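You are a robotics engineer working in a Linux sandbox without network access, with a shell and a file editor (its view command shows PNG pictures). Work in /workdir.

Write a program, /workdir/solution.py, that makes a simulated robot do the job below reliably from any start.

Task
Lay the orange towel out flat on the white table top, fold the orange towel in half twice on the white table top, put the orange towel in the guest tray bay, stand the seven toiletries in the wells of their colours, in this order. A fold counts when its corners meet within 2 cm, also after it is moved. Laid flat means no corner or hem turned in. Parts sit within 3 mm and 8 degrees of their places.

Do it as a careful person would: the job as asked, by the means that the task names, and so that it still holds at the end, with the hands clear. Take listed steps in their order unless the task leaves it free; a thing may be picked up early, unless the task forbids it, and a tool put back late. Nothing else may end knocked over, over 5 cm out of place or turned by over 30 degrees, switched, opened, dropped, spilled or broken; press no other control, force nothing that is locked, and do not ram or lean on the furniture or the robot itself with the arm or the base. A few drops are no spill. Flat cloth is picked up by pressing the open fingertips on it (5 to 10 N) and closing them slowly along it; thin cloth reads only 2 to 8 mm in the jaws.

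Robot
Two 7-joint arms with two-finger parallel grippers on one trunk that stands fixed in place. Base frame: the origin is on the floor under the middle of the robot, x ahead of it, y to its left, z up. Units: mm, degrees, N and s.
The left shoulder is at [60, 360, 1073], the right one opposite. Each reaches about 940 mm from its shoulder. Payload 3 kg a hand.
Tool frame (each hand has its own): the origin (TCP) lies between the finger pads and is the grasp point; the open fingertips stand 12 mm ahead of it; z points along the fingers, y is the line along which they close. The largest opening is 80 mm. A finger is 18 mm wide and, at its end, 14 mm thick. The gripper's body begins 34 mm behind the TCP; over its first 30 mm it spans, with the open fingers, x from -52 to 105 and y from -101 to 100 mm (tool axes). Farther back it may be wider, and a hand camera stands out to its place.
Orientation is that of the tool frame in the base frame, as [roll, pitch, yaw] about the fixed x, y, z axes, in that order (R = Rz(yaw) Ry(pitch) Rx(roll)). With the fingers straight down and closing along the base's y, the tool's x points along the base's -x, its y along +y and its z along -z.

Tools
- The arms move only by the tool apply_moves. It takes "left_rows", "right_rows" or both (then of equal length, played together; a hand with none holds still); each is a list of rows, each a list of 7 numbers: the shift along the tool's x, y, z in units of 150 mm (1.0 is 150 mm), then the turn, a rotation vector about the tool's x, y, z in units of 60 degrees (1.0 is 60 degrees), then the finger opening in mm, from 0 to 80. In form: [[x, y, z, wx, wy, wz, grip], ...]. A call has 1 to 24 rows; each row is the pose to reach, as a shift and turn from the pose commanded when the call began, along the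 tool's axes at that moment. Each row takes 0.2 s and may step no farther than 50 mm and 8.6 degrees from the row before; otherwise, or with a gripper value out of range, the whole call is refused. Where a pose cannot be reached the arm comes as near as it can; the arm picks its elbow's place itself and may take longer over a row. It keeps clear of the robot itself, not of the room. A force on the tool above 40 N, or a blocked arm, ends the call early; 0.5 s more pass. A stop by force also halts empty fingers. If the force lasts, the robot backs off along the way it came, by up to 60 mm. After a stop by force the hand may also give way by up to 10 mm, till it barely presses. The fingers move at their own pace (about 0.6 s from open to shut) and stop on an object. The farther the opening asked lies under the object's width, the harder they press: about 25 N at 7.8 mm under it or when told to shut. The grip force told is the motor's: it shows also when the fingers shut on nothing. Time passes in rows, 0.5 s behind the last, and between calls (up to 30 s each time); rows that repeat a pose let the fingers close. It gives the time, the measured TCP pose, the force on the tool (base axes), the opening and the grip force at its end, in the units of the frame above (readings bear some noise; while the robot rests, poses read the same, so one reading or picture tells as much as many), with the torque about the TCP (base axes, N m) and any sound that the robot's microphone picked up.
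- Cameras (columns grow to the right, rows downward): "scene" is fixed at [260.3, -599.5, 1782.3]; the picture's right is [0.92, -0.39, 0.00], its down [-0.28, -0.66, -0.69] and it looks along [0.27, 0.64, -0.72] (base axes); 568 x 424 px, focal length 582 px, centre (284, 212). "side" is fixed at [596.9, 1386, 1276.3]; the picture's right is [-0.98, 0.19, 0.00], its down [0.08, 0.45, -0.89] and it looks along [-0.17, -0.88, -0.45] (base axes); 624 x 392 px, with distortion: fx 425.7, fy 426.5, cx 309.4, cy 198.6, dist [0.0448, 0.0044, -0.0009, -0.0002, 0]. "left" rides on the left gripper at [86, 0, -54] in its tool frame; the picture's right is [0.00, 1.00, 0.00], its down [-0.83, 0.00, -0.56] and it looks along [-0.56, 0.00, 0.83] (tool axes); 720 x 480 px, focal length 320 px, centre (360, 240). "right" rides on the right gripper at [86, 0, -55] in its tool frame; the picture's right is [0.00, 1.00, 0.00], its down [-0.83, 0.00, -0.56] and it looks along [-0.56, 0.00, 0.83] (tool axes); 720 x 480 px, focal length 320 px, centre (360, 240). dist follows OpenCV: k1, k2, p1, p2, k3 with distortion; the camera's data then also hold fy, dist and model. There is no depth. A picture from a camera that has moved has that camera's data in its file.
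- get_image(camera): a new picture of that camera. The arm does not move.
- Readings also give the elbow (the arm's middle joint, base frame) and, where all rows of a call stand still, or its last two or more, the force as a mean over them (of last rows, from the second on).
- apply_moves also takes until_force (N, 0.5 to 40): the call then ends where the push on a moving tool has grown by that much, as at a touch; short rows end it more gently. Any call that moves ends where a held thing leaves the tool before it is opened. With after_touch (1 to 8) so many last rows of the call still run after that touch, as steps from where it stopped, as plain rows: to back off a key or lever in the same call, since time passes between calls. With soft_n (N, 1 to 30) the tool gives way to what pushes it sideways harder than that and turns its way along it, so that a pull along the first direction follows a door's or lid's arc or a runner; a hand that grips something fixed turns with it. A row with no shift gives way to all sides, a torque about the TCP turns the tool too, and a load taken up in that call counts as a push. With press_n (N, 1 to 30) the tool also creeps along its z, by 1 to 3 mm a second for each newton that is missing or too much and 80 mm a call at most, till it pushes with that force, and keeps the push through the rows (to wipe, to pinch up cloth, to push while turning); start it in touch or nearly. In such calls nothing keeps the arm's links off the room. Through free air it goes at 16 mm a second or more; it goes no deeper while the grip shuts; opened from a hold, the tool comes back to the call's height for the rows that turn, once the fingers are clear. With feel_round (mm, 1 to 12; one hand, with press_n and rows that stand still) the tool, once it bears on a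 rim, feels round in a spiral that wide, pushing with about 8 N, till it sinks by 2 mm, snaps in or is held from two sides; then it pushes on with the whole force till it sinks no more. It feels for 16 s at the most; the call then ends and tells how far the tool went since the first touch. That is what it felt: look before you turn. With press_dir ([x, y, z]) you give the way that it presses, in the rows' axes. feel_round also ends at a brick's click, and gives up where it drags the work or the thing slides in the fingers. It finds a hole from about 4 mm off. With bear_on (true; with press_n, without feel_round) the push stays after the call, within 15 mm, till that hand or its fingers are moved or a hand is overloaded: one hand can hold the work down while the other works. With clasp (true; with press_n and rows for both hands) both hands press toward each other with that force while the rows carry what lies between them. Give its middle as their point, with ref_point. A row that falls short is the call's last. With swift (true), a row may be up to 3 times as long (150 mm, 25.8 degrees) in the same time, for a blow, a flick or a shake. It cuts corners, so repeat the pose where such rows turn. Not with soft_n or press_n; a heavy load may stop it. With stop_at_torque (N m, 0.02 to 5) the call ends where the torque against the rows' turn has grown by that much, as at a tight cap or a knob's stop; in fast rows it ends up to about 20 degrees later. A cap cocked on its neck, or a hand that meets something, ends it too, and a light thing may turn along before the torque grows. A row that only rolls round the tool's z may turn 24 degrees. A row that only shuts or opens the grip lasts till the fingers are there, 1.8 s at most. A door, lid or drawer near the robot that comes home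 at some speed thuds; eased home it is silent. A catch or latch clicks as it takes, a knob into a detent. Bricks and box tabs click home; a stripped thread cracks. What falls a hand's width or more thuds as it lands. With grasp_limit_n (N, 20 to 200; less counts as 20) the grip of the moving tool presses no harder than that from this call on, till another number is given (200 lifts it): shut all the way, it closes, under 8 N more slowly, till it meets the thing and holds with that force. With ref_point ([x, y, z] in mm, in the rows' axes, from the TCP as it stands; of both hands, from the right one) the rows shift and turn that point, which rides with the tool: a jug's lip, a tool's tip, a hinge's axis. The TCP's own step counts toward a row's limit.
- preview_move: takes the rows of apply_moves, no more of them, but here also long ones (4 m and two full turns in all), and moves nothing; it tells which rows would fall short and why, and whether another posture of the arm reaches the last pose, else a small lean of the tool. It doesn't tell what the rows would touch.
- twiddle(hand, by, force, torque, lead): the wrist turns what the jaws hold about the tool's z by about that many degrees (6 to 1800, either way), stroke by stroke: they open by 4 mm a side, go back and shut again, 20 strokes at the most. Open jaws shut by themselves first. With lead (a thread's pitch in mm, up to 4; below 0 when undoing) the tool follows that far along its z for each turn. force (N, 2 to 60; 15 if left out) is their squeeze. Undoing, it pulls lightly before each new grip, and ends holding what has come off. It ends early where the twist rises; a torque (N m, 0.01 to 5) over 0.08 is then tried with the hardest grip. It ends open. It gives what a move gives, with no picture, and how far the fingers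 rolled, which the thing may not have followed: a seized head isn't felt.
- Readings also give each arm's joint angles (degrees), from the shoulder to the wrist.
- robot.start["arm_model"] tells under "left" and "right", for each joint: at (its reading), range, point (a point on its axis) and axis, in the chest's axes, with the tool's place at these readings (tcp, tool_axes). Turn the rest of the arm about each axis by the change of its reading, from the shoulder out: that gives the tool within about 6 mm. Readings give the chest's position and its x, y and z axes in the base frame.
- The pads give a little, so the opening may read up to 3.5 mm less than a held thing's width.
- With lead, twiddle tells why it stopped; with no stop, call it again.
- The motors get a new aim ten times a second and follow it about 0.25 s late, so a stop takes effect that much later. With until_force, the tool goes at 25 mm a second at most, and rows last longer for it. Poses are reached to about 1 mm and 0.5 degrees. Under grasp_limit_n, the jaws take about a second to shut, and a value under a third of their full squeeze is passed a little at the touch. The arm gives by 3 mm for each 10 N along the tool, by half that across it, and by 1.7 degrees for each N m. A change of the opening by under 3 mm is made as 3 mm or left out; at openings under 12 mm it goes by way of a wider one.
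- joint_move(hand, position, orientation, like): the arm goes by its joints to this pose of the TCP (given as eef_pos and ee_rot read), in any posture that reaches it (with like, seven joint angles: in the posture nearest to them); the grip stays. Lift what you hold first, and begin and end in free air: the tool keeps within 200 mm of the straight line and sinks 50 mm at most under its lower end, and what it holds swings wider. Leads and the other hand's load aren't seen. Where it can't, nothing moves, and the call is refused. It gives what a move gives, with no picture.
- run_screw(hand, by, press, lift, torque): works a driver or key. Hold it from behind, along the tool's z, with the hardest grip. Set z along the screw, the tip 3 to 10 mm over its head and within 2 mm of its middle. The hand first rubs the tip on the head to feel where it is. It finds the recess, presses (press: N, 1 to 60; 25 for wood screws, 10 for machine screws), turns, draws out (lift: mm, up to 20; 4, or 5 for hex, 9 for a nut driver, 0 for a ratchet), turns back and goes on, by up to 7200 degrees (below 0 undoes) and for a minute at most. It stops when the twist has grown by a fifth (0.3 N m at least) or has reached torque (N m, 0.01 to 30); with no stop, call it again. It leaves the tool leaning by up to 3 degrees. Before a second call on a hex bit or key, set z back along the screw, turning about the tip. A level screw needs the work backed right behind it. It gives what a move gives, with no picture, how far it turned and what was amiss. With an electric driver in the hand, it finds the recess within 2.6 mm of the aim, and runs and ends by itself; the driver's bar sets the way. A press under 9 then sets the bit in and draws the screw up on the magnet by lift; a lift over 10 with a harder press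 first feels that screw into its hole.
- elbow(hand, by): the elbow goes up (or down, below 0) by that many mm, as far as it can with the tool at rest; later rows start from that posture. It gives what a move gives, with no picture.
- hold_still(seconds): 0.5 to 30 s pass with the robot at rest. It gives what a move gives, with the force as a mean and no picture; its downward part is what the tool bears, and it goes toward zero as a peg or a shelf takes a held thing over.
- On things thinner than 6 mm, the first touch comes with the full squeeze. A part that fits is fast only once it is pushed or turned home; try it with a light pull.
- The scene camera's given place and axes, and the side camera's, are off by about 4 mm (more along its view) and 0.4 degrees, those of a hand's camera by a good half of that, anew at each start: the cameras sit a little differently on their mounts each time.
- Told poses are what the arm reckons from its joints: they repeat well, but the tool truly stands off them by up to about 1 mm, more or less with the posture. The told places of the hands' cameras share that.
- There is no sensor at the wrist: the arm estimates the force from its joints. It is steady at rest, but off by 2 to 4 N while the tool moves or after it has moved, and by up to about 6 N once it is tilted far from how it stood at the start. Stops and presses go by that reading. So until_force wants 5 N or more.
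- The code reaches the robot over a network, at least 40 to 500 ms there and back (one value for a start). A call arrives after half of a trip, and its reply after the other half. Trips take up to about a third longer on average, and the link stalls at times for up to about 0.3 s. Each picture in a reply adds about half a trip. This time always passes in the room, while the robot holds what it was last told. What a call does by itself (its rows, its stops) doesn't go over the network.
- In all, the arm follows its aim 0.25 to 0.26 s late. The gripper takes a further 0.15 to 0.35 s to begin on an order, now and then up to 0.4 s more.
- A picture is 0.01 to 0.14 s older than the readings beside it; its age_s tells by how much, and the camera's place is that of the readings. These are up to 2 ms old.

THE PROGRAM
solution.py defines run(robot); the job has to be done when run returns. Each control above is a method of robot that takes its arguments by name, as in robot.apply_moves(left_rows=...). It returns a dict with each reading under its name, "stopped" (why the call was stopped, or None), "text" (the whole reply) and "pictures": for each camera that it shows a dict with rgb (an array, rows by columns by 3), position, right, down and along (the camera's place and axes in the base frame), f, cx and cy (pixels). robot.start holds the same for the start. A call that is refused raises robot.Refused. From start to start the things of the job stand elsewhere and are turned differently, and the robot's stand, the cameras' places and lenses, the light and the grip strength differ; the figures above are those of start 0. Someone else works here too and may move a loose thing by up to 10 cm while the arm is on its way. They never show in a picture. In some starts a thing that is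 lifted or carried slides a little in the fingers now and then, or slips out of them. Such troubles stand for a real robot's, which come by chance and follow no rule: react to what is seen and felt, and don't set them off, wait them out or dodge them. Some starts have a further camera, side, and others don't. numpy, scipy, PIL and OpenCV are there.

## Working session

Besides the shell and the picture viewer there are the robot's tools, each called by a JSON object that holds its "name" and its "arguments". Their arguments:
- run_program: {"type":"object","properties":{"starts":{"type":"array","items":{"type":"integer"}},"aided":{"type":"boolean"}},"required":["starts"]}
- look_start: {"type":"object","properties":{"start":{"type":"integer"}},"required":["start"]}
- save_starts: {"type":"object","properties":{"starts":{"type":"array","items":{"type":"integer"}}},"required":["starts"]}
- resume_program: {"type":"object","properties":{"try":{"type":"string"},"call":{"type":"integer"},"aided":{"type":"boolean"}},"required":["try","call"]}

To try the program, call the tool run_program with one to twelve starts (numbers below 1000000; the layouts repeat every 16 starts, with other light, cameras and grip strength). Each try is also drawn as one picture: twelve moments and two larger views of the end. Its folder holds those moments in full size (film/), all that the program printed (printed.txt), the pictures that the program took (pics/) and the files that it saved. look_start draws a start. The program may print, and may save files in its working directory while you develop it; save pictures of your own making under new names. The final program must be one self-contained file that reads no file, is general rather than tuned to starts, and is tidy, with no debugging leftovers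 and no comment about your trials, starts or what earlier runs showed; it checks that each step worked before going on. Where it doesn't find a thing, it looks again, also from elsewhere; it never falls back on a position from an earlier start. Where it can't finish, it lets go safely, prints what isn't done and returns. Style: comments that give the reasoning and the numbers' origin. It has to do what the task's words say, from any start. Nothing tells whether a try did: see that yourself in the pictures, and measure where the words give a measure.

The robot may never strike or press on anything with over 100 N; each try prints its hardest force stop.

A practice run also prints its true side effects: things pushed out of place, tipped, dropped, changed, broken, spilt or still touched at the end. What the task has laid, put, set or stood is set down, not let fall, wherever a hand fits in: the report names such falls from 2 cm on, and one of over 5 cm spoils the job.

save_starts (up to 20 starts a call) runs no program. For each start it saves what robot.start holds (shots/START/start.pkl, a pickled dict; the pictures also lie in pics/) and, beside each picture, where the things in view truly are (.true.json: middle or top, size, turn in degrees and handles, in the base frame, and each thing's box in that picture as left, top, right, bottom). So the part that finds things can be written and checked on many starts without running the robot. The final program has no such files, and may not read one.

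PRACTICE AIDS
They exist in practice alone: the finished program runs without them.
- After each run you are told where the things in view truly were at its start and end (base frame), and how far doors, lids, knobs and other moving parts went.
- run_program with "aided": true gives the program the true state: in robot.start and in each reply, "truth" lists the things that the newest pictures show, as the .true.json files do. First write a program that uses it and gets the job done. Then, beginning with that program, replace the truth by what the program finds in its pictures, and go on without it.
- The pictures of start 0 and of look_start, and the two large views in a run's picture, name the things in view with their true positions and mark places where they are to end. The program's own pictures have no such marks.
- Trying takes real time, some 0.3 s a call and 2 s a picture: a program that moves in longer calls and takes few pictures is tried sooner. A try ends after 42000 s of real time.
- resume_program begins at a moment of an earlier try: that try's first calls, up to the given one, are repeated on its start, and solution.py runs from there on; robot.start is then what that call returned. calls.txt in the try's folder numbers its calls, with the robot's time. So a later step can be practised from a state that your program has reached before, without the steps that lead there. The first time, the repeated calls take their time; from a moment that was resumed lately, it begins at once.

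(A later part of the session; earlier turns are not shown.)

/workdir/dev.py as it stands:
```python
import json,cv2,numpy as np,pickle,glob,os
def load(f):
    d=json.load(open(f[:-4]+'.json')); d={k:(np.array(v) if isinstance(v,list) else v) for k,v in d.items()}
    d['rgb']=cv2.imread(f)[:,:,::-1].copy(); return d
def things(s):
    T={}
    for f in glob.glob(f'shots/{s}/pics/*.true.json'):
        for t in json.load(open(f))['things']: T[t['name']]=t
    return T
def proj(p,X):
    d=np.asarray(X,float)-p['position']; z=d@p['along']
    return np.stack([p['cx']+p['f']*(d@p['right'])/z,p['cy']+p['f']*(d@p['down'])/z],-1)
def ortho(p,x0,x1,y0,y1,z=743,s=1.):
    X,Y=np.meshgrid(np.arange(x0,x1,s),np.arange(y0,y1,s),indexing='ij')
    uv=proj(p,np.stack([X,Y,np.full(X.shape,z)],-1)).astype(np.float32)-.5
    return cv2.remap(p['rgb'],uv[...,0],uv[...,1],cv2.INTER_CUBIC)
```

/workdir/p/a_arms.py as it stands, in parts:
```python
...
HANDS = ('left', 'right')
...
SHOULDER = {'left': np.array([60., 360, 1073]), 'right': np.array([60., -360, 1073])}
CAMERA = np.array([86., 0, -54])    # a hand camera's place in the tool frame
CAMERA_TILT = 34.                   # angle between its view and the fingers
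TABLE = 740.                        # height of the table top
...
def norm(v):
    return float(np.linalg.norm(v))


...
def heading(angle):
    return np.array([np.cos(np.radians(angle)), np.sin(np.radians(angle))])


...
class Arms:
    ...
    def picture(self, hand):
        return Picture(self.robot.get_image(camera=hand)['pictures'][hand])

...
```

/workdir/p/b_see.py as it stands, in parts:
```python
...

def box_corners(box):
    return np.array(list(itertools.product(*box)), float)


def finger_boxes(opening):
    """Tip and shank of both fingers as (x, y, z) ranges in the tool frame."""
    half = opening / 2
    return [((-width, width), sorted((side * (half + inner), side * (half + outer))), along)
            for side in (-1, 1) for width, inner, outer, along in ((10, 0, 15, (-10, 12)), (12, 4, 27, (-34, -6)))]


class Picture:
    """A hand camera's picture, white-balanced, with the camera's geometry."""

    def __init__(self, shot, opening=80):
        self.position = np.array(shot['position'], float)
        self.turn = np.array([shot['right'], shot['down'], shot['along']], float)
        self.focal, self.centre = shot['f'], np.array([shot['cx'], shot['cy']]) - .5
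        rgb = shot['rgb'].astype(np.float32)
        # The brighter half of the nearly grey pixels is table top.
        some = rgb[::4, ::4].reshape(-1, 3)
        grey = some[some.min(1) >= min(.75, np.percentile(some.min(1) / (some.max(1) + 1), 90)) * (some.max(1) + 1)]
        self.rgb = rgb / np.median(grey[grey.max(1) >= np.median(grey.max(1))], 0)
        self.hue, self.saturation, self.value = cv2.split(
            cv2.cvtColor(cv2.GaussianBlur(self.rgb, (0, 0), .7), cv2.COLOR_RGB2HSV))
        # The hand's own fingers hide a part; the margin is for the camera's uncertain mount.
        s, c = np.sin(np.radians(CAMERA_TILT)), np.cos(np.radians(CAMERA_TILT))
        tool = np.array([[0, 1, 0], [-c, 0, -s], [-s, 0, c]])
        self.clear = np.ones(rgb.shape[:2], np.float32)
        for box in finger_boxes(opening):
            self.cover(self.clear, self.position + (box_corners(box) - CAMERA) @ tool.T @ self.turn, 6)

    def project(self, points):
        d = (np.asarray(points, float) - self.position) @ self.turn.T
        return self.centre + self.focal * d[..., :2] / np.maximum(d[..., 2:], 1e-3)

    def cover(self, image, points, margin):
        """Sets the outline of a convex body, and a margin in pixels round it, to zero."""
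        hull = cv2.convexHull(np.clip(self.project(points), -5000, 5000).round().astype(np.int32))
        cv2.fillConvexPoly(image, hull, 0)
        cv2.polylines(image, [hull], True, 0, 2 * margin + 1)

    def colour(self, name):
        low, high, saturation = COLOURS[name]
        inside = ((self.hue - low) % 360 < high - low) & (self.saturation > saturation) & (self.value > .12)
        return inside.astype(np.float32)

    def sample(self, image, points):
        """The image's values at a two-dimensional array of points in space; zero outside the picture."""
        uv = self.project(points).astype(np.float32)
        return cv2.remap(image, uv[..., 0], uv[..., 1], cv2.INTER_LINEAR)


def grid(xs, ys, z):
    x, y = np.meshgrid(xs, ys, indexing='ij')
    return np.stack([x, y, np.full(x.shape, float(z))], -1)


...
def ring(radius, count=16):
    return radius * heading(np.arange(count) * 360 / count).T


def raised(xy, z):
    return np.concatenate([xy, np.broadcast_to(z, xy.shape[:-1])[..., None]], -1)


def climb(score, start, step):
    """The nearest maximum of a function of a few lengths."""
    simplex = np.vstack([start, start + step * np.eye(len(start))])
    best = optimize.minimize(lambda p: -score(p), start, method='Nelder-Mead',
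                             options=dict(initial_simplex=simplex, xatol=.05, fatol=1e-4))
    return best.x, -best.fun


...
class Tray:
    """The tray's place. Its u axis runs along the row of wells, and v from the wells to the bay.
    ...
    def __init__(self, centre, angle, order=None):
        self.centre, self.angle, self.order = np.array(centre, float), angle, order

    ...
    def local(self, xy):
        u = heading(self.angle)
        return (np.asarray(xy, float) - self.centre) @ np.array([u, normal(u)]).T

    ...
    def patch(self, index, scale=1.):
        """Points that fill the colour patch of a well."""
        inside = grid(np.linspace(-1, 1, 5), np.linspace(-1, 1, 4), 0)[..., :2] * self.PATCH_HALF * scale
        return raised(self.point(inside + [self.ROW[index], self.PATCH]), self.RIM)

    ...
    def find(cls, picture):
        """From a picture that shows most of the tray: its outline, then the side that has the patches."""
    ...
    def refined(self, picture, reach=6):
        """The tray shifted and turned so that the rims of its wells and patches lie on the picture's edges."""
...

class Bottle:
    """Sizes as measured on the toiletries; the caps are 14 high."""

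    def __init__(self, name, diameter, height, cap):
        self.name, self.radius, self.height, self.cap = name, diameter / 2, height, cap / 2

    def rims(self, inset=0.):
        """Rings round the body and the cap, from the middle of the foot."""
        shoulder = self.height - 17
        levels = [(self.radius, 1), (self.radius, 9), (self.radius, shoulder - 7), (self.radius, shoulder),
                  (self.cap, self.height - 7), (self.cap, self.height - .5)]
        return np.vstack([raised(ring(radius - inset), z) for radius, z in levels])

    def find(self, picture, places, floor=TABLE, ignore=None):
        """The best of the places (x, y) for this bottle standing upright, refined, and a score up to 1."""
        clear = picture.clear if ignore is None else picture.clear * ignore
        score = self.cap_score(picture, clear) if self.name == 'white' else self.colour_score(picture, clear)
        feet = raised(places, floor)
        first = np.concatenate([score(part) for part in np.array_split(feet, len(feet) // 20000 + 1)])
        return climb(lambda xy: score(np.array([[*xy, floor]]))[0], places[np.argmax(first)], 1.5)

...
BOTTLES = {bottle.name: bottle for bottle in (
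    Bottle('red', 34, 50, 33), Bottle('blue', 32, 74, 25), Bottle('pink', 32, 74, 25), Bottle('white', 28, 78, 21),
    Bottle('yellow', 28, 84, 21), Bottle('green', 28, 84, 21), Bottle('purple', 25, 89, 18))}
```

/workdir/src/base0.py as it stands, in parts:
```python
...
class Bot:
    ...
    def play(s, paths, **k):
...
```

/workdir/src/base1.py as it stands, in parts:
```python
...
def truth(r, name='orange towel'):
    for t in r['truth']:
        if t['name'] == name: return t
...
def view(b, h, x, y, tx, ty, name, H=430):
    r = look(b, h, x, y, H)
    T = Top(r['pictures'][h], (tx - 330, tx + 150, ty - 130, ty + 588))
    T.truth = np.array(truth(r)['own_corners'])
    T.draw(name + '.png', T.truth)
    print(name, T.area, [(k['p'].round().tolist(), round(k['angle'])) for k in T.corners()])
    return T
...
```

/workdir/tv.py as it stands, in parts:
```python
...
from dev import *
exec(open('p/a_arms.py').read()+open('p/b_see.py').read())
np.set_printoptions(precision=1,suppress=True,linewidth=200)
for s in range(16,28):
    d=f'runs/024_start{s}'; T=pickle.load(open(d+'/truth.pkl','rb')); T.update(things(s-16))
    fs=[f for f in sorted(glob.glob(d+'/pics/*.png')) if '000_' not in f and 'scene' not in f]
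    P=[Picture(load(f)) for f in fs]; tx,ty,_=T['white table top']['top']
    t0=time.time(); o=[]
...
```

View /workdir/v/m.jpg

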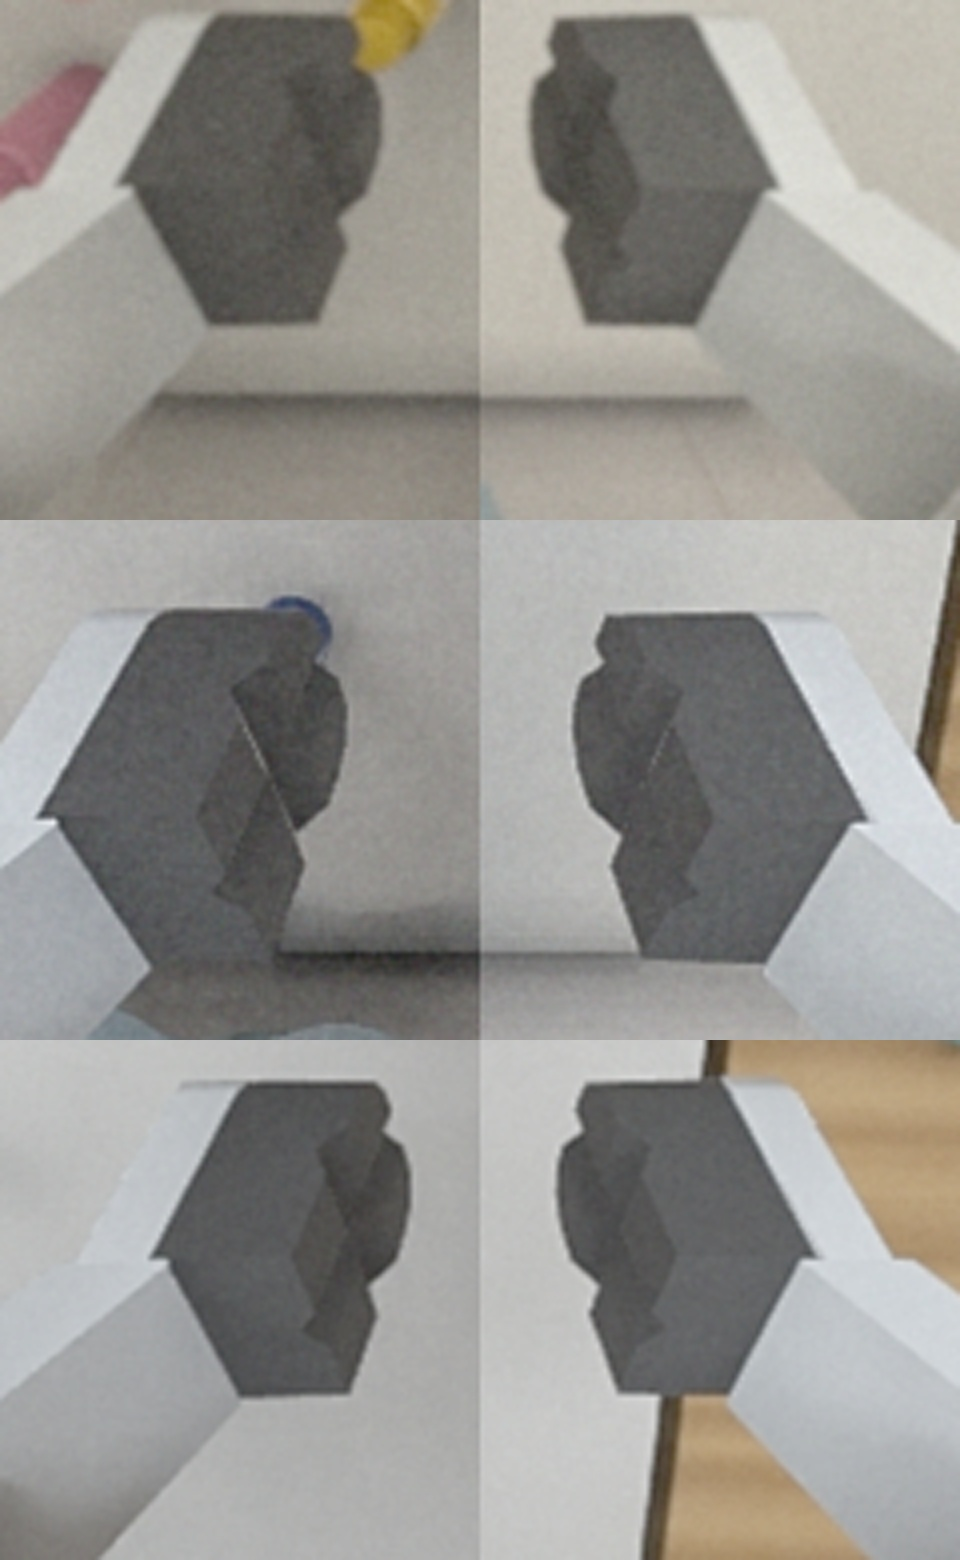

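```bash
cd /workdir && python3 - <<'E'
import re
s=open('p/b_see.py').read()
s=s.replace('''    def __init__(self, shot, opening=80):
        self.position = np.array(shot['position'], float)
        self.turn = np.array([shot['right'], shot['down'], shot['along']], float)
''','''    def __init__(self, shot, opening=80, mount=(0, 0, 0, 0)):
        told = np.array([shot['right'], shot['down'], shot['along']], float)
        self.position = shot['position'] + np.array(mount[:3]) @ told
        self.turn = Rotation.from_euler('z', mount[3] / PAD_SPAN).as_matrix() @ told
''')
s=s.replace('''        s, c = np.sin(np.radians(CAMERA_TILT)), np.cos(np.radians(CAMERA_TILT))
        tool = np.array([[0, 1, 0], [-c, 0, -s], [-s, 0, c]])
        self.clear = np.ones(rgb.shape[:2], np.float32)
        for box in finger_boxes(opening):
            self.cover(self.clear, self.position + (box_corners(box) - CAMERA) @ tool.T @ self.turn, 6)
''','''        self.clear = np.ones(rgb.shape[:2], np.float32)
        for box in finger_boxes(opening):
            self.cover(self.clear, shot['position'] + in_camera(box_corners(box)) @ told, 5)

    def mount(self):
        """How the camera truly sits: its shift along its own axes, and its roll as a rise over PAD_SPAN.

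        The mount is off by some millimetres, more than a well's play. The black pads of the wide open
        fingers are in every picture at a known place, so their outline tells the error.
        """
        share = np.linspace(.2, .8, 6)[:, None]
        edges = [in_camera((a + share * (b - a)) * [1, side, 1]) for side in (-1, 1) for a, b in np.array(PAD_EDGES)]
        light = np.log(self.rgb.mean(2) + .03)

        def score(p, image, width):
            roll = Rotation.from_euler('z', p[3] / PAD_SPAN).as_matrix()
            d = (np.array(edges) - p[:3]) @ roll.T
            uv = self.centre + self.focal * d[..., :2] / d[..., 2:]
            out = (uv[:, -1] - uv[:, 0])[:, None, ::-1] * [1, -1] * np.repeat([-1, 1], len(PAD_EDGES))[:, None, None]
            out *= width / np.linalg.norm(out, axis=-1, keepdims=True)
            inside, outside = (ndimage.map_coordinates(image, (uv + k * out).T[::-1], order=1) for k in (-1, 1))
            return np.mean(np.tanh((outside - inside) / 1.5))

        coarse, fine = (cv2.GaussianBlur(light, (0, 0), blur) for blur in (2.5, 1.))
        shifts = np.arange(-6, 7, 1.5)
        p = max(itertools.product(shifts, shifts, (-6, -3, 0, 3, 6), [0]), key=lambda q: score(np.array(q), coarse, 3))
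        p = climb(lambda q: score(q, coarse, 3), np.array(p), 1.)[0]
        return climb(lambda q: score(q, fine, 1), p, .4)[0]
''')
s=s.replace('''def box_corners(box):''','''# The straight edges of a wide open finger's pad as the hand camera sees them, in the tool frame.
PAD_EDGES = (((9, 41, 12), (9, 50.3, 12)), ((9, 50.3, 12), (9, 50.3, -4.5)),
             ((9, 49.3, -4.5), (-9, 49.3, -4.5)), ((-9, 49.3, -4.5), (-9, 42, -4.5)))
PAD_SPAN = 50.


def in_camera(points):
    """Points of the tool frame along the camera's right, down and view."""
    c, s = heading(CAMERA_TILT)
    return (points - CAMERA) @ np.array([[0, 1, 0], [-c, 0, -s], [-s, 0, c]]).T


def box_corners(box):''')
open('p/b_see.py','w').write(s)
s=open('p/a_arms.py').read()
s=s.replace("CAMERA = np.array([86., 0, -54])    #","CAMERA = np.array([85.5, 0, -54])   #").replace("CAMERA_TILT = 34.  ","CAMERA_TILT = 34.2 ")
open('p/a_arms.py','w').write(s)
E
cat > tv2.py <<'E'
import sys,time,pickle
from dev import *
exec(open('p/a_arms.py').read()+open('p/b_see.py').read())
np.set_printoptions(precision=1,suppress=True,linewidth=200)
M=[];E=[]
for s in range(16,28):
    d=f'runs/024_start{s}'; T=pickle.load(open(d+'/truth.pkl','rb')); T.update(things(s-16))
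    fs=[f for f in sorted(glob.glob(d+'/pics/*.png')) if '000_' not in f and 'scene' not in f]
    tx,ty,_=T['white table top']['top']
    m=[Picture(load(f)).mount() for f in fs]
    i0=0 if s==16 else 1
    M+=m[:2]
    P=[Picture(load(f),80,m[i0]) for f in fs]
    tr=Tray.find(P[5]); o=[np.array([*(t.centre-[tx-125,ty-290]),t.angle]) for t in (tr.refined(P[i0]),tr,tr.refined(P[6]))]
    print(s,m[i0],m[3]-m[i0],m[6]-m[i0],'|',*o); E.append(o)
print(np.mean(M,0),np.std(M,0)); print(np.mean(E,0).round(2),np.std(E,0))
for s in range(16):
    for h in ('left','right'): M.append(Picture(load(f'shots/{s}/pics/000_{h}.png')).mount())
print(np.mean(M,0).round(2).tolist(),np.std(M,0))
E
python3 tv2.py
```

```text
16 [ 2.2  0.8 -4.3 -0. ] [ 0.  -0.  -0.1  0. ] [ 0. -0. -0. -0.] | [-5.8  1.3  0.3] [-3.8  1.3  0.1] [-2.3  1.2 -0.1]
17 [1.1 0.  3.1 0.1] [ 0.1 -0.1  0.  -0.1] [ 0. -0. -0. -0.] | [-0.6  1.3  0. ] [-0.5  1.6 -0. ] [-0.6  1.5 -0.1]
18 [ 0.1 -1.1  1.7 -0. ] [ 0.1  0.1 -0.  -0.1] [ 0.1  0.1  0.  -0.1] | [-0.7 -1.4 -0.2] [-0.4 -0.7 -0.1] [-0.7  0.3 -0.1]
19 [-0.5 -0.6  1.5 -0. ] [-0.1  0.1  0.   0.1] [-0.1  0.  -0.   0.1] | [-2.8  1.7  0.1] [-1.4  0.7  0. ] [-1.  -0.1 -0. ]
20 [-1.9  1.   1.5  0.2] [-0.   0.   0.1  0. ] [-0. -0.  0.  0.] | [-2.3 -0.7  0.4] [-1.8 -0.2  0.4] [-2.  -0.4  0.3]
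21 [ 0.6 -2.2 -0.3  0. ] [ 0.1  0.   0.1 -0. ] [ 0. -0. -0. -0.] | [-0.8  1.5  0.1] [-0.9  1.5  0.1] [-1.   1.7  0. ]
22 [-0.2 -0.6 -0.8  0.2] [ 0. -0. -0. -0.] [ 0. -0. -0. -0.] | [-1.6  1.7  0.3] [-1.8  1.6  0.3] [-2.1  1.3  0.3]
23 [ 1.3 -0.5 -4.7  0.2] [-0.  0.  0.  0.] [-0.  0.  0. -0.] | [-2.5  0.7  0.1] [-1.8  0.1  0.1] [-1.1 -0.1  0. ]
24 [ 2.4 -2.4 -4.2  0.2] [ 0.   0.   0.1 -0. ] [ 0.  0.  0. -0.] | [-3.4  1.6  0.2] [-2.8  1.5  0.1] [-2.3  1.3  0.1]
25 [ 1.3 -1.1  0.2  0. ] [-0.  0.  0.  0.] [-0.  0.  0. -0.] | [-2.7  1.8 -0. ] [-1.7  1.1 -0.1] [-1.1  0.5 -0.1]
26 [ 0.5 -0.1 -4.2 -0. ] [0.  0.  0.1 0. ] [0.  0.  0.1 0. ] | [-2.4  2.1 -0.1] [-1.5  2.  -0. ] [-0.7  2.2 -0.1]
27 [-0.7  2.1  2.6  0.2] [-0. -0.  0.  0.] [ 0.  0. -0. -0.] | [-2.   1.6  0.1] [-2.2  1.   0.1] [-1.1  1.4  0.1]
[ 0.2 -0.7 -0.3  0. ] [1.6 1.2 3.  0.2]
[[-2.3  1.1  0.1]
 [-1.7  0.9  0.1]
 [-1.3  0.9  0. ]] [[1.4 1.  0.1]
 [0.9 0.8 0.1]
 [0.6 0.8 0.1]]
[-0.0, -0.79, -0.52, 0.03] [1.7 1.2 2.7 0.1]
```

```bash
cd /workdir && cat > tv3.py <<'E'
import sys,time,pickle
from dev import *
src=open('p/a_arms.py').read()+open('p/b_see.py').read()
exec(src.replace("return climb(lambda q: score(q, fine, 1), p, .4)[0]","self.sc=lambda q: score(q,fine,1); self.edges=edges; return climb(lambda q: score(q, fine, 1), p, .4)[0]"))
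np.set_printoptions(precision=2,suppress=True,linewidth=200)
P=[Picture(load(sorted(glob.glob(f'runs/024_start{s}/pics/*_{h}.png'))[1])) for s in range(16,28) for h in HANDS]
def E(q):
    a,c,c2,d,a2=q
    return (((a, 41, 12), (a, c, 12)), ((a, c, 12), (a, c, d)),((a, c2, d), (a2, c2, d)), ((a2, c2, d), (a2, 42, d)))
q=np.array([8.1,50.5,49.3,-4.5,-9.]); share = np.linspace(.2, .8, 6)[:, None]
for it in range(2):
    PAD_EDGES=E(q); M=[p.mount() for p in P]
    def sc(v):
        e=[in_camera((a + share * (b - a)) * [1, side, 1]) for side in (-1, 1) for a, b in np.array(E([q[0],q[1],v[0],q[3],v[1]]))]
        t=0
        for p,m in zip(P,M): p.edges[:]=e; t+=p.sc(m)
        return t/len(P)
    v,s=climb(sc,q[[2,4]],.7); q[[2,4]]=v; print(q,s,np.mean(M,0))
E
python3 tv3.py
```

```text
[ 8.1  50.5  49.17 -4.5  -8.92] 0.36454465985298157 [ 0.21 -0.55  0.04  0.05]
[ 8.1  50.5  49.08 -4.5  -8.74] 0.3739403486251831 [ 0.22 -0.56  0.14  0.04]
```

```bash
cd /workdir && python3 - <<'E'
s=open('tv3.py').read()
s=s[:s.index('def E(q)')]+'''
P+=[Picture(load(f'shots/{s}/pics/000_{h}.png')) for s in range(16) for h in HANDS]
def E(q):
    a,c,c2,d,a2,c3,c4=q
    return (((a, 41.5, 12), (a, c, 12)), ((a, c, 12), (a, c3, d)),((a, c2, d), (a2, c4, d)), ((a2, c4, d), (a2, 42, d)))
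q=np.array([8.1,50.5,49.1,-4.5,-8.8,50.5,49.1]); share = np.linspace(.2, .8, 6)[:, None]; free=[0,1,2,4,5,6]
for it in range(3):
    PAD_EDGES=E(q); M=np.array([p.mount() for p in P]); print(M.mean(0)); M[:,1:3]-=M.mean(0)[1:3]
    def sc(v):
        w=q.copy(); w[free]=v
        e=[in_camera((a + share * (b - a)) * [1, side, 1]) for side in (-1, 1) for a, b in np.array(E(w))]
        t=0
        for p,m in zip(P,M): p.edges[:]=e; t+=p.sc(m)
        return t/len(P)
    v,s=climb(sc,q[free],.5); q[free]=v; print(q,s)
'''
open('tv3.py','w').write(s)
E
python3 tv3.py
```

```text
[-0.   -0.68 -0.07  0.04]
[ 6.52 51.25 49.39 -4.5  -9.84 51.35 49.31] 0.4358063042163849
[ 0.   -0.01 -0.02  0.03]
[ 6.51 51.25 49.34 -4.5  -9.83 51.35 49.34] 0.4431205689907074
[ 0.   -0.01 -0.01  0.03]
[ 6.51 51.26 49.34 -4.5  -9.83 51.35 49.35] 0.44328925013542175
```

```bash
cd /workdir && python3 - <<'E'
s=open('p/b_see.py').read()
a=s.index('# The straight edges of a wide'); b=s.index('PAD_SPAN = 50.')
s=s[:a]+'''# The straight edges of a wide open finger's pad, in the tool frame, as fitted to hand camera pictures.
PAD_EDGES = (((6.5, 41.5, 12), (6.5, 51.3, 12)), ((6.5, 51.3, 12), (6.5, 51.3, -4.5)),
             ((6.5, 49.3, -4.5), (-9.8, 49.3, -4.5)), ((-9.8, 49.3, -4.5), (-9.8, 42, -4.5)))
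'''+s[b:]
open('p/b_see.py','w').write(s)
E
python3 tv2.py | tail -6
cat > tv.py <<'E'
import sys,time,pickle
from dev import *
exec(open('p/a_arms.py').read()+open('p/b_see.py').read())
np.set_printoptions(precision=1,suppress=True,linewidth=200)
R={n:[] for n in BOTTLES}
for s in range(16,28):
    d=f'runs/024_start{s}'; T=pickle.load(open(d+'/truth.pkl','rb')); T.update(things(s-16))
    fs=[f for f in sorted(glob.glob(d+'/pics/*.png')) if '000_' not in f and 'scene' not in f]
    m=Picture(load(fs[3])).mount()
    P=[Picture(load(f),80,m) for f in fs[2:6]]; tx,ty,_=T['white table top']['top']
    tray=Tray.find(P[3])
    places=grid(np.arange(tx-310,tx+310,3.),np.arange(ty-580,ty+300,3.),0)[...,:2].reshape(-1,2)
    places=places[np.any(np.abs(tray.local(places))>Tray.HALF+5,axis=1)]
    for n,b in BOTTLES.items():
        t=[v for k,v in T.items() if k.startswith(n) and 'table' not in k][0]; o=[]
        for p in P[:3]:
            ig=np.ones_like(p.clear)
            for i in range(7): p.cover(ig,tray.patch(i,1.2).reshape(-1,3),1)
            xy,sc=b.find(p,places,ignore=ig); o.append([*(xy-t["centre"][:2]),sc])
        R[n].append(o)
for n,r in R.items():
    r=np.array(r); best=r[np.arange(12),r[...,2].argmax(1)]; a=r.reshape(-1,3); bad=np.hypot(a[:,0],a[:,1])>8
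    print(n,'dx',best[:,0],'dy',best[:,1],'min best %.2f'%best[:,2].min(),'worst bad %.2f'%a[bad,2].max())
E
python3 tv.py
```

```text
[[-1.5  1.3  0.1]
 [-0.9  1.1  0. ]
 [-0.5  0.9 -0. ]] [[1.4 1.  0.2]
 [1.  0.8 0.1]
 [0.7 0.8 0.1]]
[-0.0, 0.0, 0.04, 0.04] [1.7 1.1 2.7 0.1]
red dx [ 1.6  2.   3.4  0.8  8.6  4.1  2.8  1.8 -0.3  1.3  2.6  1.4] dy [-5.   4.5  1.4 -0.8 -9.2  2.2  1.7 -4.4  1.1  2.3  4.4  0. ] min best 0.57 worst bad 0.68
blue dx [-18.1  -2.6  -3.1   1.5  -5.1   0.5  -3.8   0.4  -5.7  -2.9  -6.5  -6.2] dy [ 0.5  1.3 -3.8 -0.3 -1.5  0.  -1.5 -4.   5.1  1.1  1.6  5.8] min best 0.49 worst bad 0.71
pink dx [-2.   1.7 -1.1 -4.8 -0.6  0.4  0.7 -5.7 -2.8 -3.5  1.8 -1.7] dy [ 1.3  0.5 -1.   3.7 -1.8 -0.1  2.2 -0.7  0.7  3.2  4.8  0.2] min best 0.66 worst bad 0.58
white dx [-6.  -3.4 -2.3 -3.7 -5.3 -2.4 -3.6 -5.1 -6.  -4.  -2.7 -4.5] dy [ 0.4  0.8  0.1 -2.4 -0.3  0.1  0.1 -1.2 -1.4 -1.3  0.4 -2.3] min best 0.76 worst bad 0.60
yellow dx [-4.8 -9.  -3.6 -6.3 -3.7 -4.6 -5.6 -5.3 -9.  -2.3 -7.9 -3.5] dy [ 6.1  1.2 -1.2  8.2  2.8 -3.   4.7 -6.3  5.6  1.8 -0.5  4.9] min best 0.55 worst bad 0.68
green dx [-7.2 -3.8 -3.5 -3.4 -3.8 -4.3 -5.2 -4.  -4.9 -3.9 -4.9 -1.3] dy [-3.5  3.9 -4.3 -6.3 -1.1 -0.1  6.4  3.5 -2.8 -3.5  5.7  0.4] min best 0.64 worst bad 0.74
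purple dx [-6.  -3.7 -4.2 -1.  -3.1 -6.2 -3.3 -1.6 -4.6 -5.4 -6.1 -3.2] dy [-2.4  4.2 -2.3  0.5 -1.   1.2  4.  -0.1  1.6  4.5  0.5  1.8] min best 0.65 worst bad 0.55
```

```bash
cd /workdir && cat > tv4.py <<'E'
import sys,time,pickle
from dev import *
exec(open('p/a_arms.py').read()+open('p/b_see.py').read())
rows=[]
for s,k in ((21,3),(22,3),(18,3),(25,3)):
    d=f'runs/024_start{s}'; T=pickle.load(open(d+'/truth.pkl','rb')); T.update(things(s-16))
    fs=[f for f in sorted(glob.glob(d+'/pics/*.png')) if '000_' not in f and 'scene' not in f]
    raw=load(fs[k]); p=Picture(raw,80,Picture(raw).mount()); r=[]
    for n,b in BOTTLES.items():
        t=[v for k_,v in T.items() if k_.startswith(n) and 'table' not in k_][0]; c=np.array(t['centre'])
        uv=p.project(c); M=np.array([[4,0,135-4*uv[0]],[0,4,170-4*uv[1]]])
        im=cv2.warpAffine(raw['rgb'],M,(270,340),flags=cv2.INTER_CUBIC)
        for q in p.project(b.rims()[np.r_[0:16,48:64,80:96]]+[c[0],c[1],740]): cv2.circle(im,tuple((M@[*q,1]).round().astype(int).tolist()),1,(0,255,255),-1)
        r.append(im)
    rows.append(np.hstack(r))
cv2.imwrite('v/m.jpg',np.vstack(rows)[...,::-1])
E
python3 tv4.py
```

```text
(no output)
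```

View /workdir/v/m.jpg

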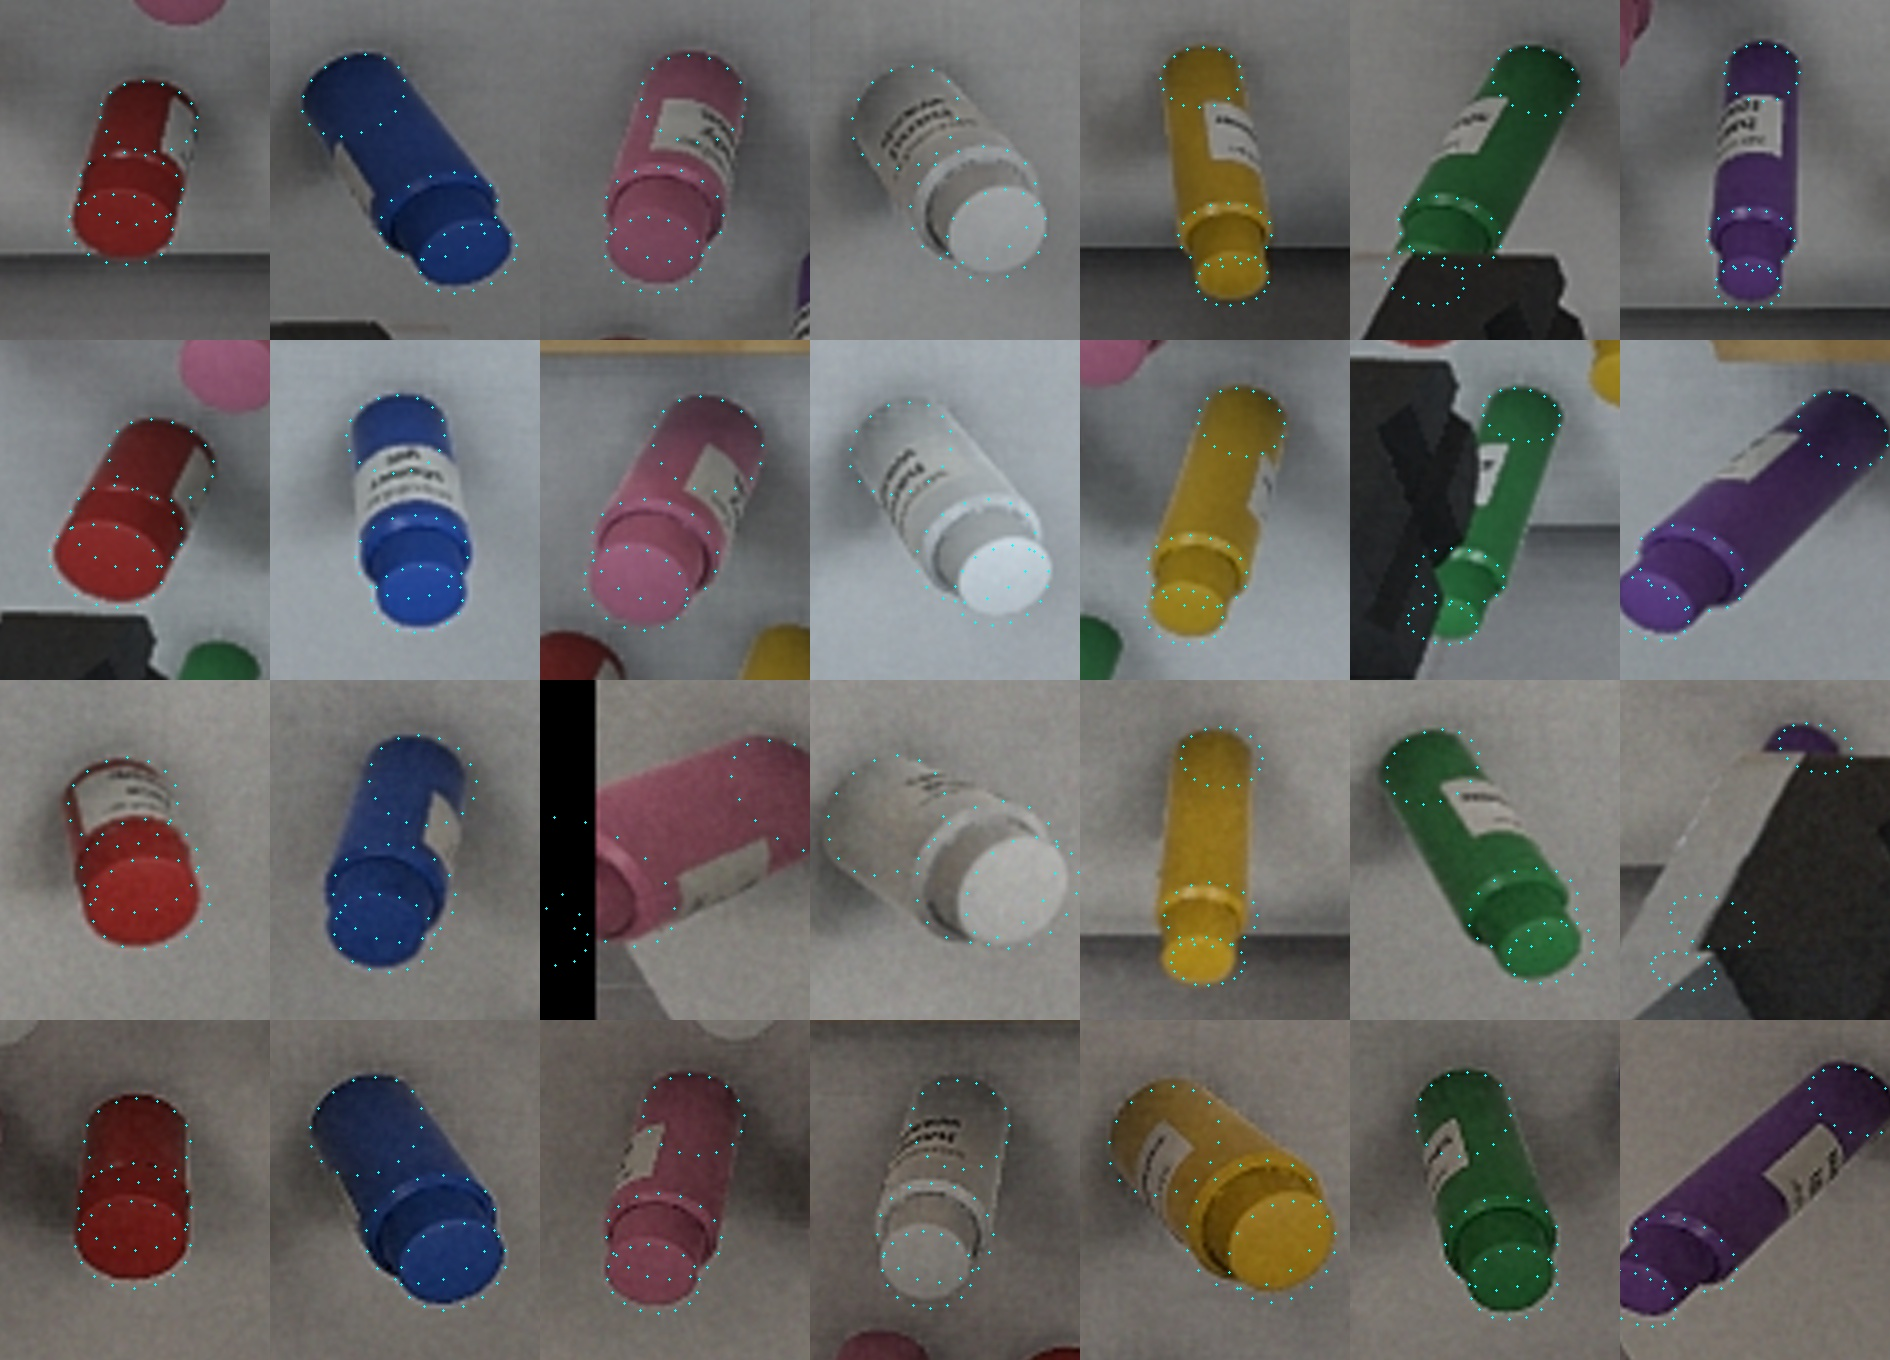

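```bash
cd /workdir && python3 - <<'E'
s=open('p/b_see.py').read()
a=s.index('class Bottle:')
s=s[:a]+'''UP = np.array([0, 0, 1.])


class Bottle:
    """A toiletry: a cylinder with a narrower cap. Sizes as measured in pictures."""

    def __init__(self, name, diameter, height, cap):
        self.name, self.radius, self.height, self.cap = name, diameter / 2, height, cap / 2
        self.shoulder = height - 15

    def body(self, xy, floor=TABLE):
        return np.vstack([raised(xy + ring(self.radius), floor + z) for z in (0, self.height)])

    def outline(self, eye, feet, axis, grown):
        """Points of the silhouette seen from the eye, for each of the feet, grown by some millimetres.

        The part that a label may cover is left out. Of each end, half the rim bounds the silhouette:
        the far half if the end's face is in view, else the near half.
        """
        to_eye = eye - feet
        level = np.sum(to_eye * axis, -1, keepdims=True)
        near = to_eye - level * axis
        near /= np.linalg.norm(near, axis=-1, keepdims=True) + 1e-9
        side = np.cross(axis, near)
        parts = []
        for radius, along, sign in ((self.radius, .5, -1), (self.cap, self.height - .5, 1)):
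            half = np.where((level - along) * sign > 0, -near, near)
            parts += [feet + (along + sign * grown / 2) * axis + (radius + grown) * (c * half + s * side)
                      for c, s in heading(np.linspace(-75, 75, 7)).T]
        for along in (4, 10, self.shoulder - 10, self.shoulder - 4):
            parts += [feet + along * axis + sign * (self.radius + grown) * side for sign in (-1, 1)]
        return np.stack(parts, 1)

    def contrast(self, picture, mask, feet, axis, width):
        """How well the mask ends at the silhouette, from 0 to 1."""
        inside, outside = (picture.sample(mask, self.outline(picture.position, feet, axis, d)) for d in (-width, width))
        return (inside - outside).mean(1)

    def cap_contrast(self, picture, light, plain, feet, width):
        """White on white shows by the cap's lit top: an even, colourless disc, brighter than all round it."""
        circles = np.vstack([ring(self.cap + d) for d in (-self.cap / 2, -width, width)])
        points = feet[:, None] + raised(circles, self.height)
        core, inner, outer = np.split(picture.sample(light, points), 3, axis=1)
        even = np.exp(-(np.hstack([core, inner]).std(1) / .12) ** 2)
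        return np.tanh((inner - outer) / .1).mean(1) * even * picture.sample(plain, points[:, :32]).mean(1) ** 3

    def find(self, picture, places, floor=TABLE, ignore=1.):
        """The best of the places (x, y) for this bottle standing upright, refined, and a score up to 1."""
        clear, feet = picture.clear * ignore, raised(places, floor)
        if self.name == 'white':
            light = cv2.GaussianBlur(np.log(picture.rgb.mean(2) + .02), (0, 0), .8)
            plain = clear * (picture.saturation < .15)
            likely = picture.sample(plain, feet[:, None] + self.height * UP)[:, 0] > .5
            score = lambda at, width: self.cap_contrast(picture, light, plain, at, max(width / 1.3, 1.8))
        else:
            mask = cv2.GaussianBlur(picture.colour(self.name) * clear, (0, 0), 1.)
            likely = picture.sample(mask, feet[:, None] + np.outer([5, self.height - 5], UP)).sum(1) > .5
            score = lambda at, width: self.contrast(picture, mask, at, UP, width)
        feet = feet[likely]
        if not len(feet):
            return places[0], 0.
        best = feet[np.argmax(np.concatenate([score(part, 3.) for part in np.array_split(feet, len(feet) // 9000 + 1)]))]
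        xy, match = climb(lambda p: score(np.array([[*p, floor]]), 3.)[0], best[:2], 1.5)
        return climb(lambda p: score(np.array([[*p, floor]]), 1.)[0], xy, .7)[0], match


BOTTLES = {bottle.name: bottle for bottle in (
    Bottle('red', 34, 49, 32), Bottle('blue', 32, 72, 24), Bottle('pink', 32, 72, 24), Bottle('white', 28, 76, 20),
    Bottle('yellow', 28, 82, 20), Bottle('green', 28, 82, 20), Bottle('purple', 25, 87, 17))}

'''
s=s.replace('''        uv = self.project(points).astype(np.float32)
        return cv2.remap(image, uv[..., 0], uv[..., 1], cv2.INTER_LINEAR)
''','''        uv = self.project(points).astype(np.float32)
        if len(uv) > 30000:     # OpenCV takes no longer arrays
            return np.concatenate([self.sample(image, part) for part in np.array_split(points, 2)])
        return cv2.remap(image, uv[..., 0], uv[..., 1], cv2.INTER_LINEAR)
''').replace("best = feet[np.argmax(np.concatenate([score(part, 3.) for part in np.array_split(feet, len(feet) // 9000 + 1)]))]","best = feet[np.argmax(score(feet, 3.))]")
open('p/b_see.py','w').write(s)
E
time python3 tv.py
```

```text
red dx [12.4 -2.1 -1.1 -2.3 22.6  1.2  0.2  0.1 -2.8 -0.6 -1.3 -0.9] dy [ 6.2  2.1 -2.7 -1.7  0.7  2.   3.9 -0.5  1.8  0.2  4.6  0.3] min best 0.61 worst bad 0.65
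blue dx [-2.9 -0.6  0.9 -0.3  4.  -0.7  0.4  0.1 -1.7  0.1 -0.   0.2] dy [ 2.8 -1.2 -4.3  0.9 -1.   0.4  2.8 -1.2  2.5 -0.   1.7  0.7] min best 0.70 worst bad 0.25
pink dx [-2.4  1.1 -0.  -1.5  0.1 -1.1  0.7 -0.7 -2.6 -0.6  0.3  0.2] dy [ 1.4  0.7 -2.   0.3 -2.8 -0.7 -0.2 -1.8  0.7 -0.8  3.1  0.3] min best 0.91 worst bad 0.41
white dx [-4.9 -0.8 -1.9 -1.6 -3.4 -1.6 -2.5 -2.9 -4.2 -2.8 -1.6 -3. ] dy [ 1.2  0.6 -1.8 -0.2  1.9  0.5  0.8 -1.3  0.9 -1.3  3.   0. ] min best 0.82 worst bad 0.65
yellow dx [-0.6  2.2  1.9 -0.2 -0.4  0.2  1.9  0.3 -2.  -1.4 -1.   1.6] dy [ 1.4  2.9 -1.1  2.9  0.   2.3  1.7 -2.   2.9  0.1  3.4  0.8] min best 0.50 worst bad 0.40
green dx [-1.1  2.   0.2 -1.1 -1.6  0.5  0.6 -0.4 -1.5 -0.2 -0.4 -1.1] dy [ 2.7  0.5 -1.1  2.1  2.  -0.1  0.5 -1.1  0.4  1.6  0.4  0. ] min best 0.50 worst bad 0.00
purple dx [-1.3  1.   1.7 -0.5  0.4 -0.2  0.2 -1.4 -2.  -1.4 -0.4 -0.7] dy [ 1.4 -0.8 -2.7 -0.9 -0.9  0.7  0.5 -0.4 -0.2 -0.3 -0.2  0.1] min best 0.57 worst bad 0.46
real	0m21.861s
user	0m21.364s
sys	0m0.655s
```

```bash
cd /workdir && python3 - <<'E'
s=open('p/b_see.py').read()
s=s.replace("self.shoulder = height - 15","self.shoulder = height - (15 if cap < diameter - 4 else 0)")
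s=s.replace('''        return (inside - outside).mean(1)
''','''        top = picture.sample(mask, feet[:, None] + np.array([[.85], [.95]]) * self.height * axis[..., None, :])
        return (inside - outside).mean(1) * (.5 + .5 * top.mean(1))
''')
open('p/b_see.py','w').write(s)
E
cat > tv5.py <<'E'
import sys,time,pickle
from dev import *
exec(open('p/a_arms.py').read()+open('p/b_see.py').read())
np.set_printoptions(precision=1,suppress=True,linewidth=200)
D={n:[] for n in BOTTLES}
for s in range(16,28):
    d=f'runs/024_start{s}'; T=pickle.load(open(d+'/truth.pkl','rb')); T.update(things(s-16))
    fs=[f for f in sorted(glob.glob(d+'/pics/*.png')) if '000_' not in f and 'scene' not in f]
    m=Picture(load(fs[3])).mount()
    for f in fs[2:5]:
        p=Picture(load(f),80,m)
        light = cv2.GaussianBlur(np.log(p.rgb.mean(2) + .02), (0, 0), .8); plain = p.clear * (p.saturation < .15)
        for n,b in BOTTLES.items():
            t=np.array([v for k,v in T.items() if k.startswith(n) and 'table' not in k][0]['centre'])
            if p.sample(p.clear,b.body(t[:2])[None]).min()<.9: continue
            mask=None if n=='white' else cv2.GaussianBlur(p.colour(n),(0,0),1.)
            def sc(q):
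                c=Bottle(n,2*b.radius,q[2],q[3])
                if n=='white': return c.cap_contrast(p,light,plain,np.array([[t[0],q[1],740]]),1.5)[0]-abs(q[0]-t[0])
                return c.contrast(p,mask,np.array([[q[0],q[1],740]]),UP,1.)[0]
            q,v=climb(sc,np.array([t[0],t[1],b.height,2*b.cap]),1.); D[n].append([*(q[:2]-t[:2]),q[2],q[3],v])
for n in D: print(n,len(D[n]),np.median(D[n],0),np.std(D[n],0))
E
python3 tv5.py
```

```text
red 27 [ 1.6  0.7 45.2 31.   0.4] [7.6 4.9 7.5 3.4 0.1]
blue 25 [ 1.2 -0.2 70.1 22.1  0.4] [1.3 2.4 0.9 1.4 0. ]
pink 21 [ 0.1  0.1 71.6 23.6  0.5] [1.1 1.6 1.  1.2 0. ]
white 24 [ 0.   0.2 72.3 20.2  0.8] [0.  2.8 1.4 0.7 0.1]
yellow 22 [ 2.1  0.4 79.  17.7  0.4] [1.5 2.2 3.3 2.6 0. ]
green 23 [ 1.1 -0.6 80.2 18.6  0.4] [1.6 2.  1.3 1.4 0. ]
purple 21 [ 0.5 -0.1 85.1 15.9  0.4] [1.3 1.8 2.  0.8 0. ]
```

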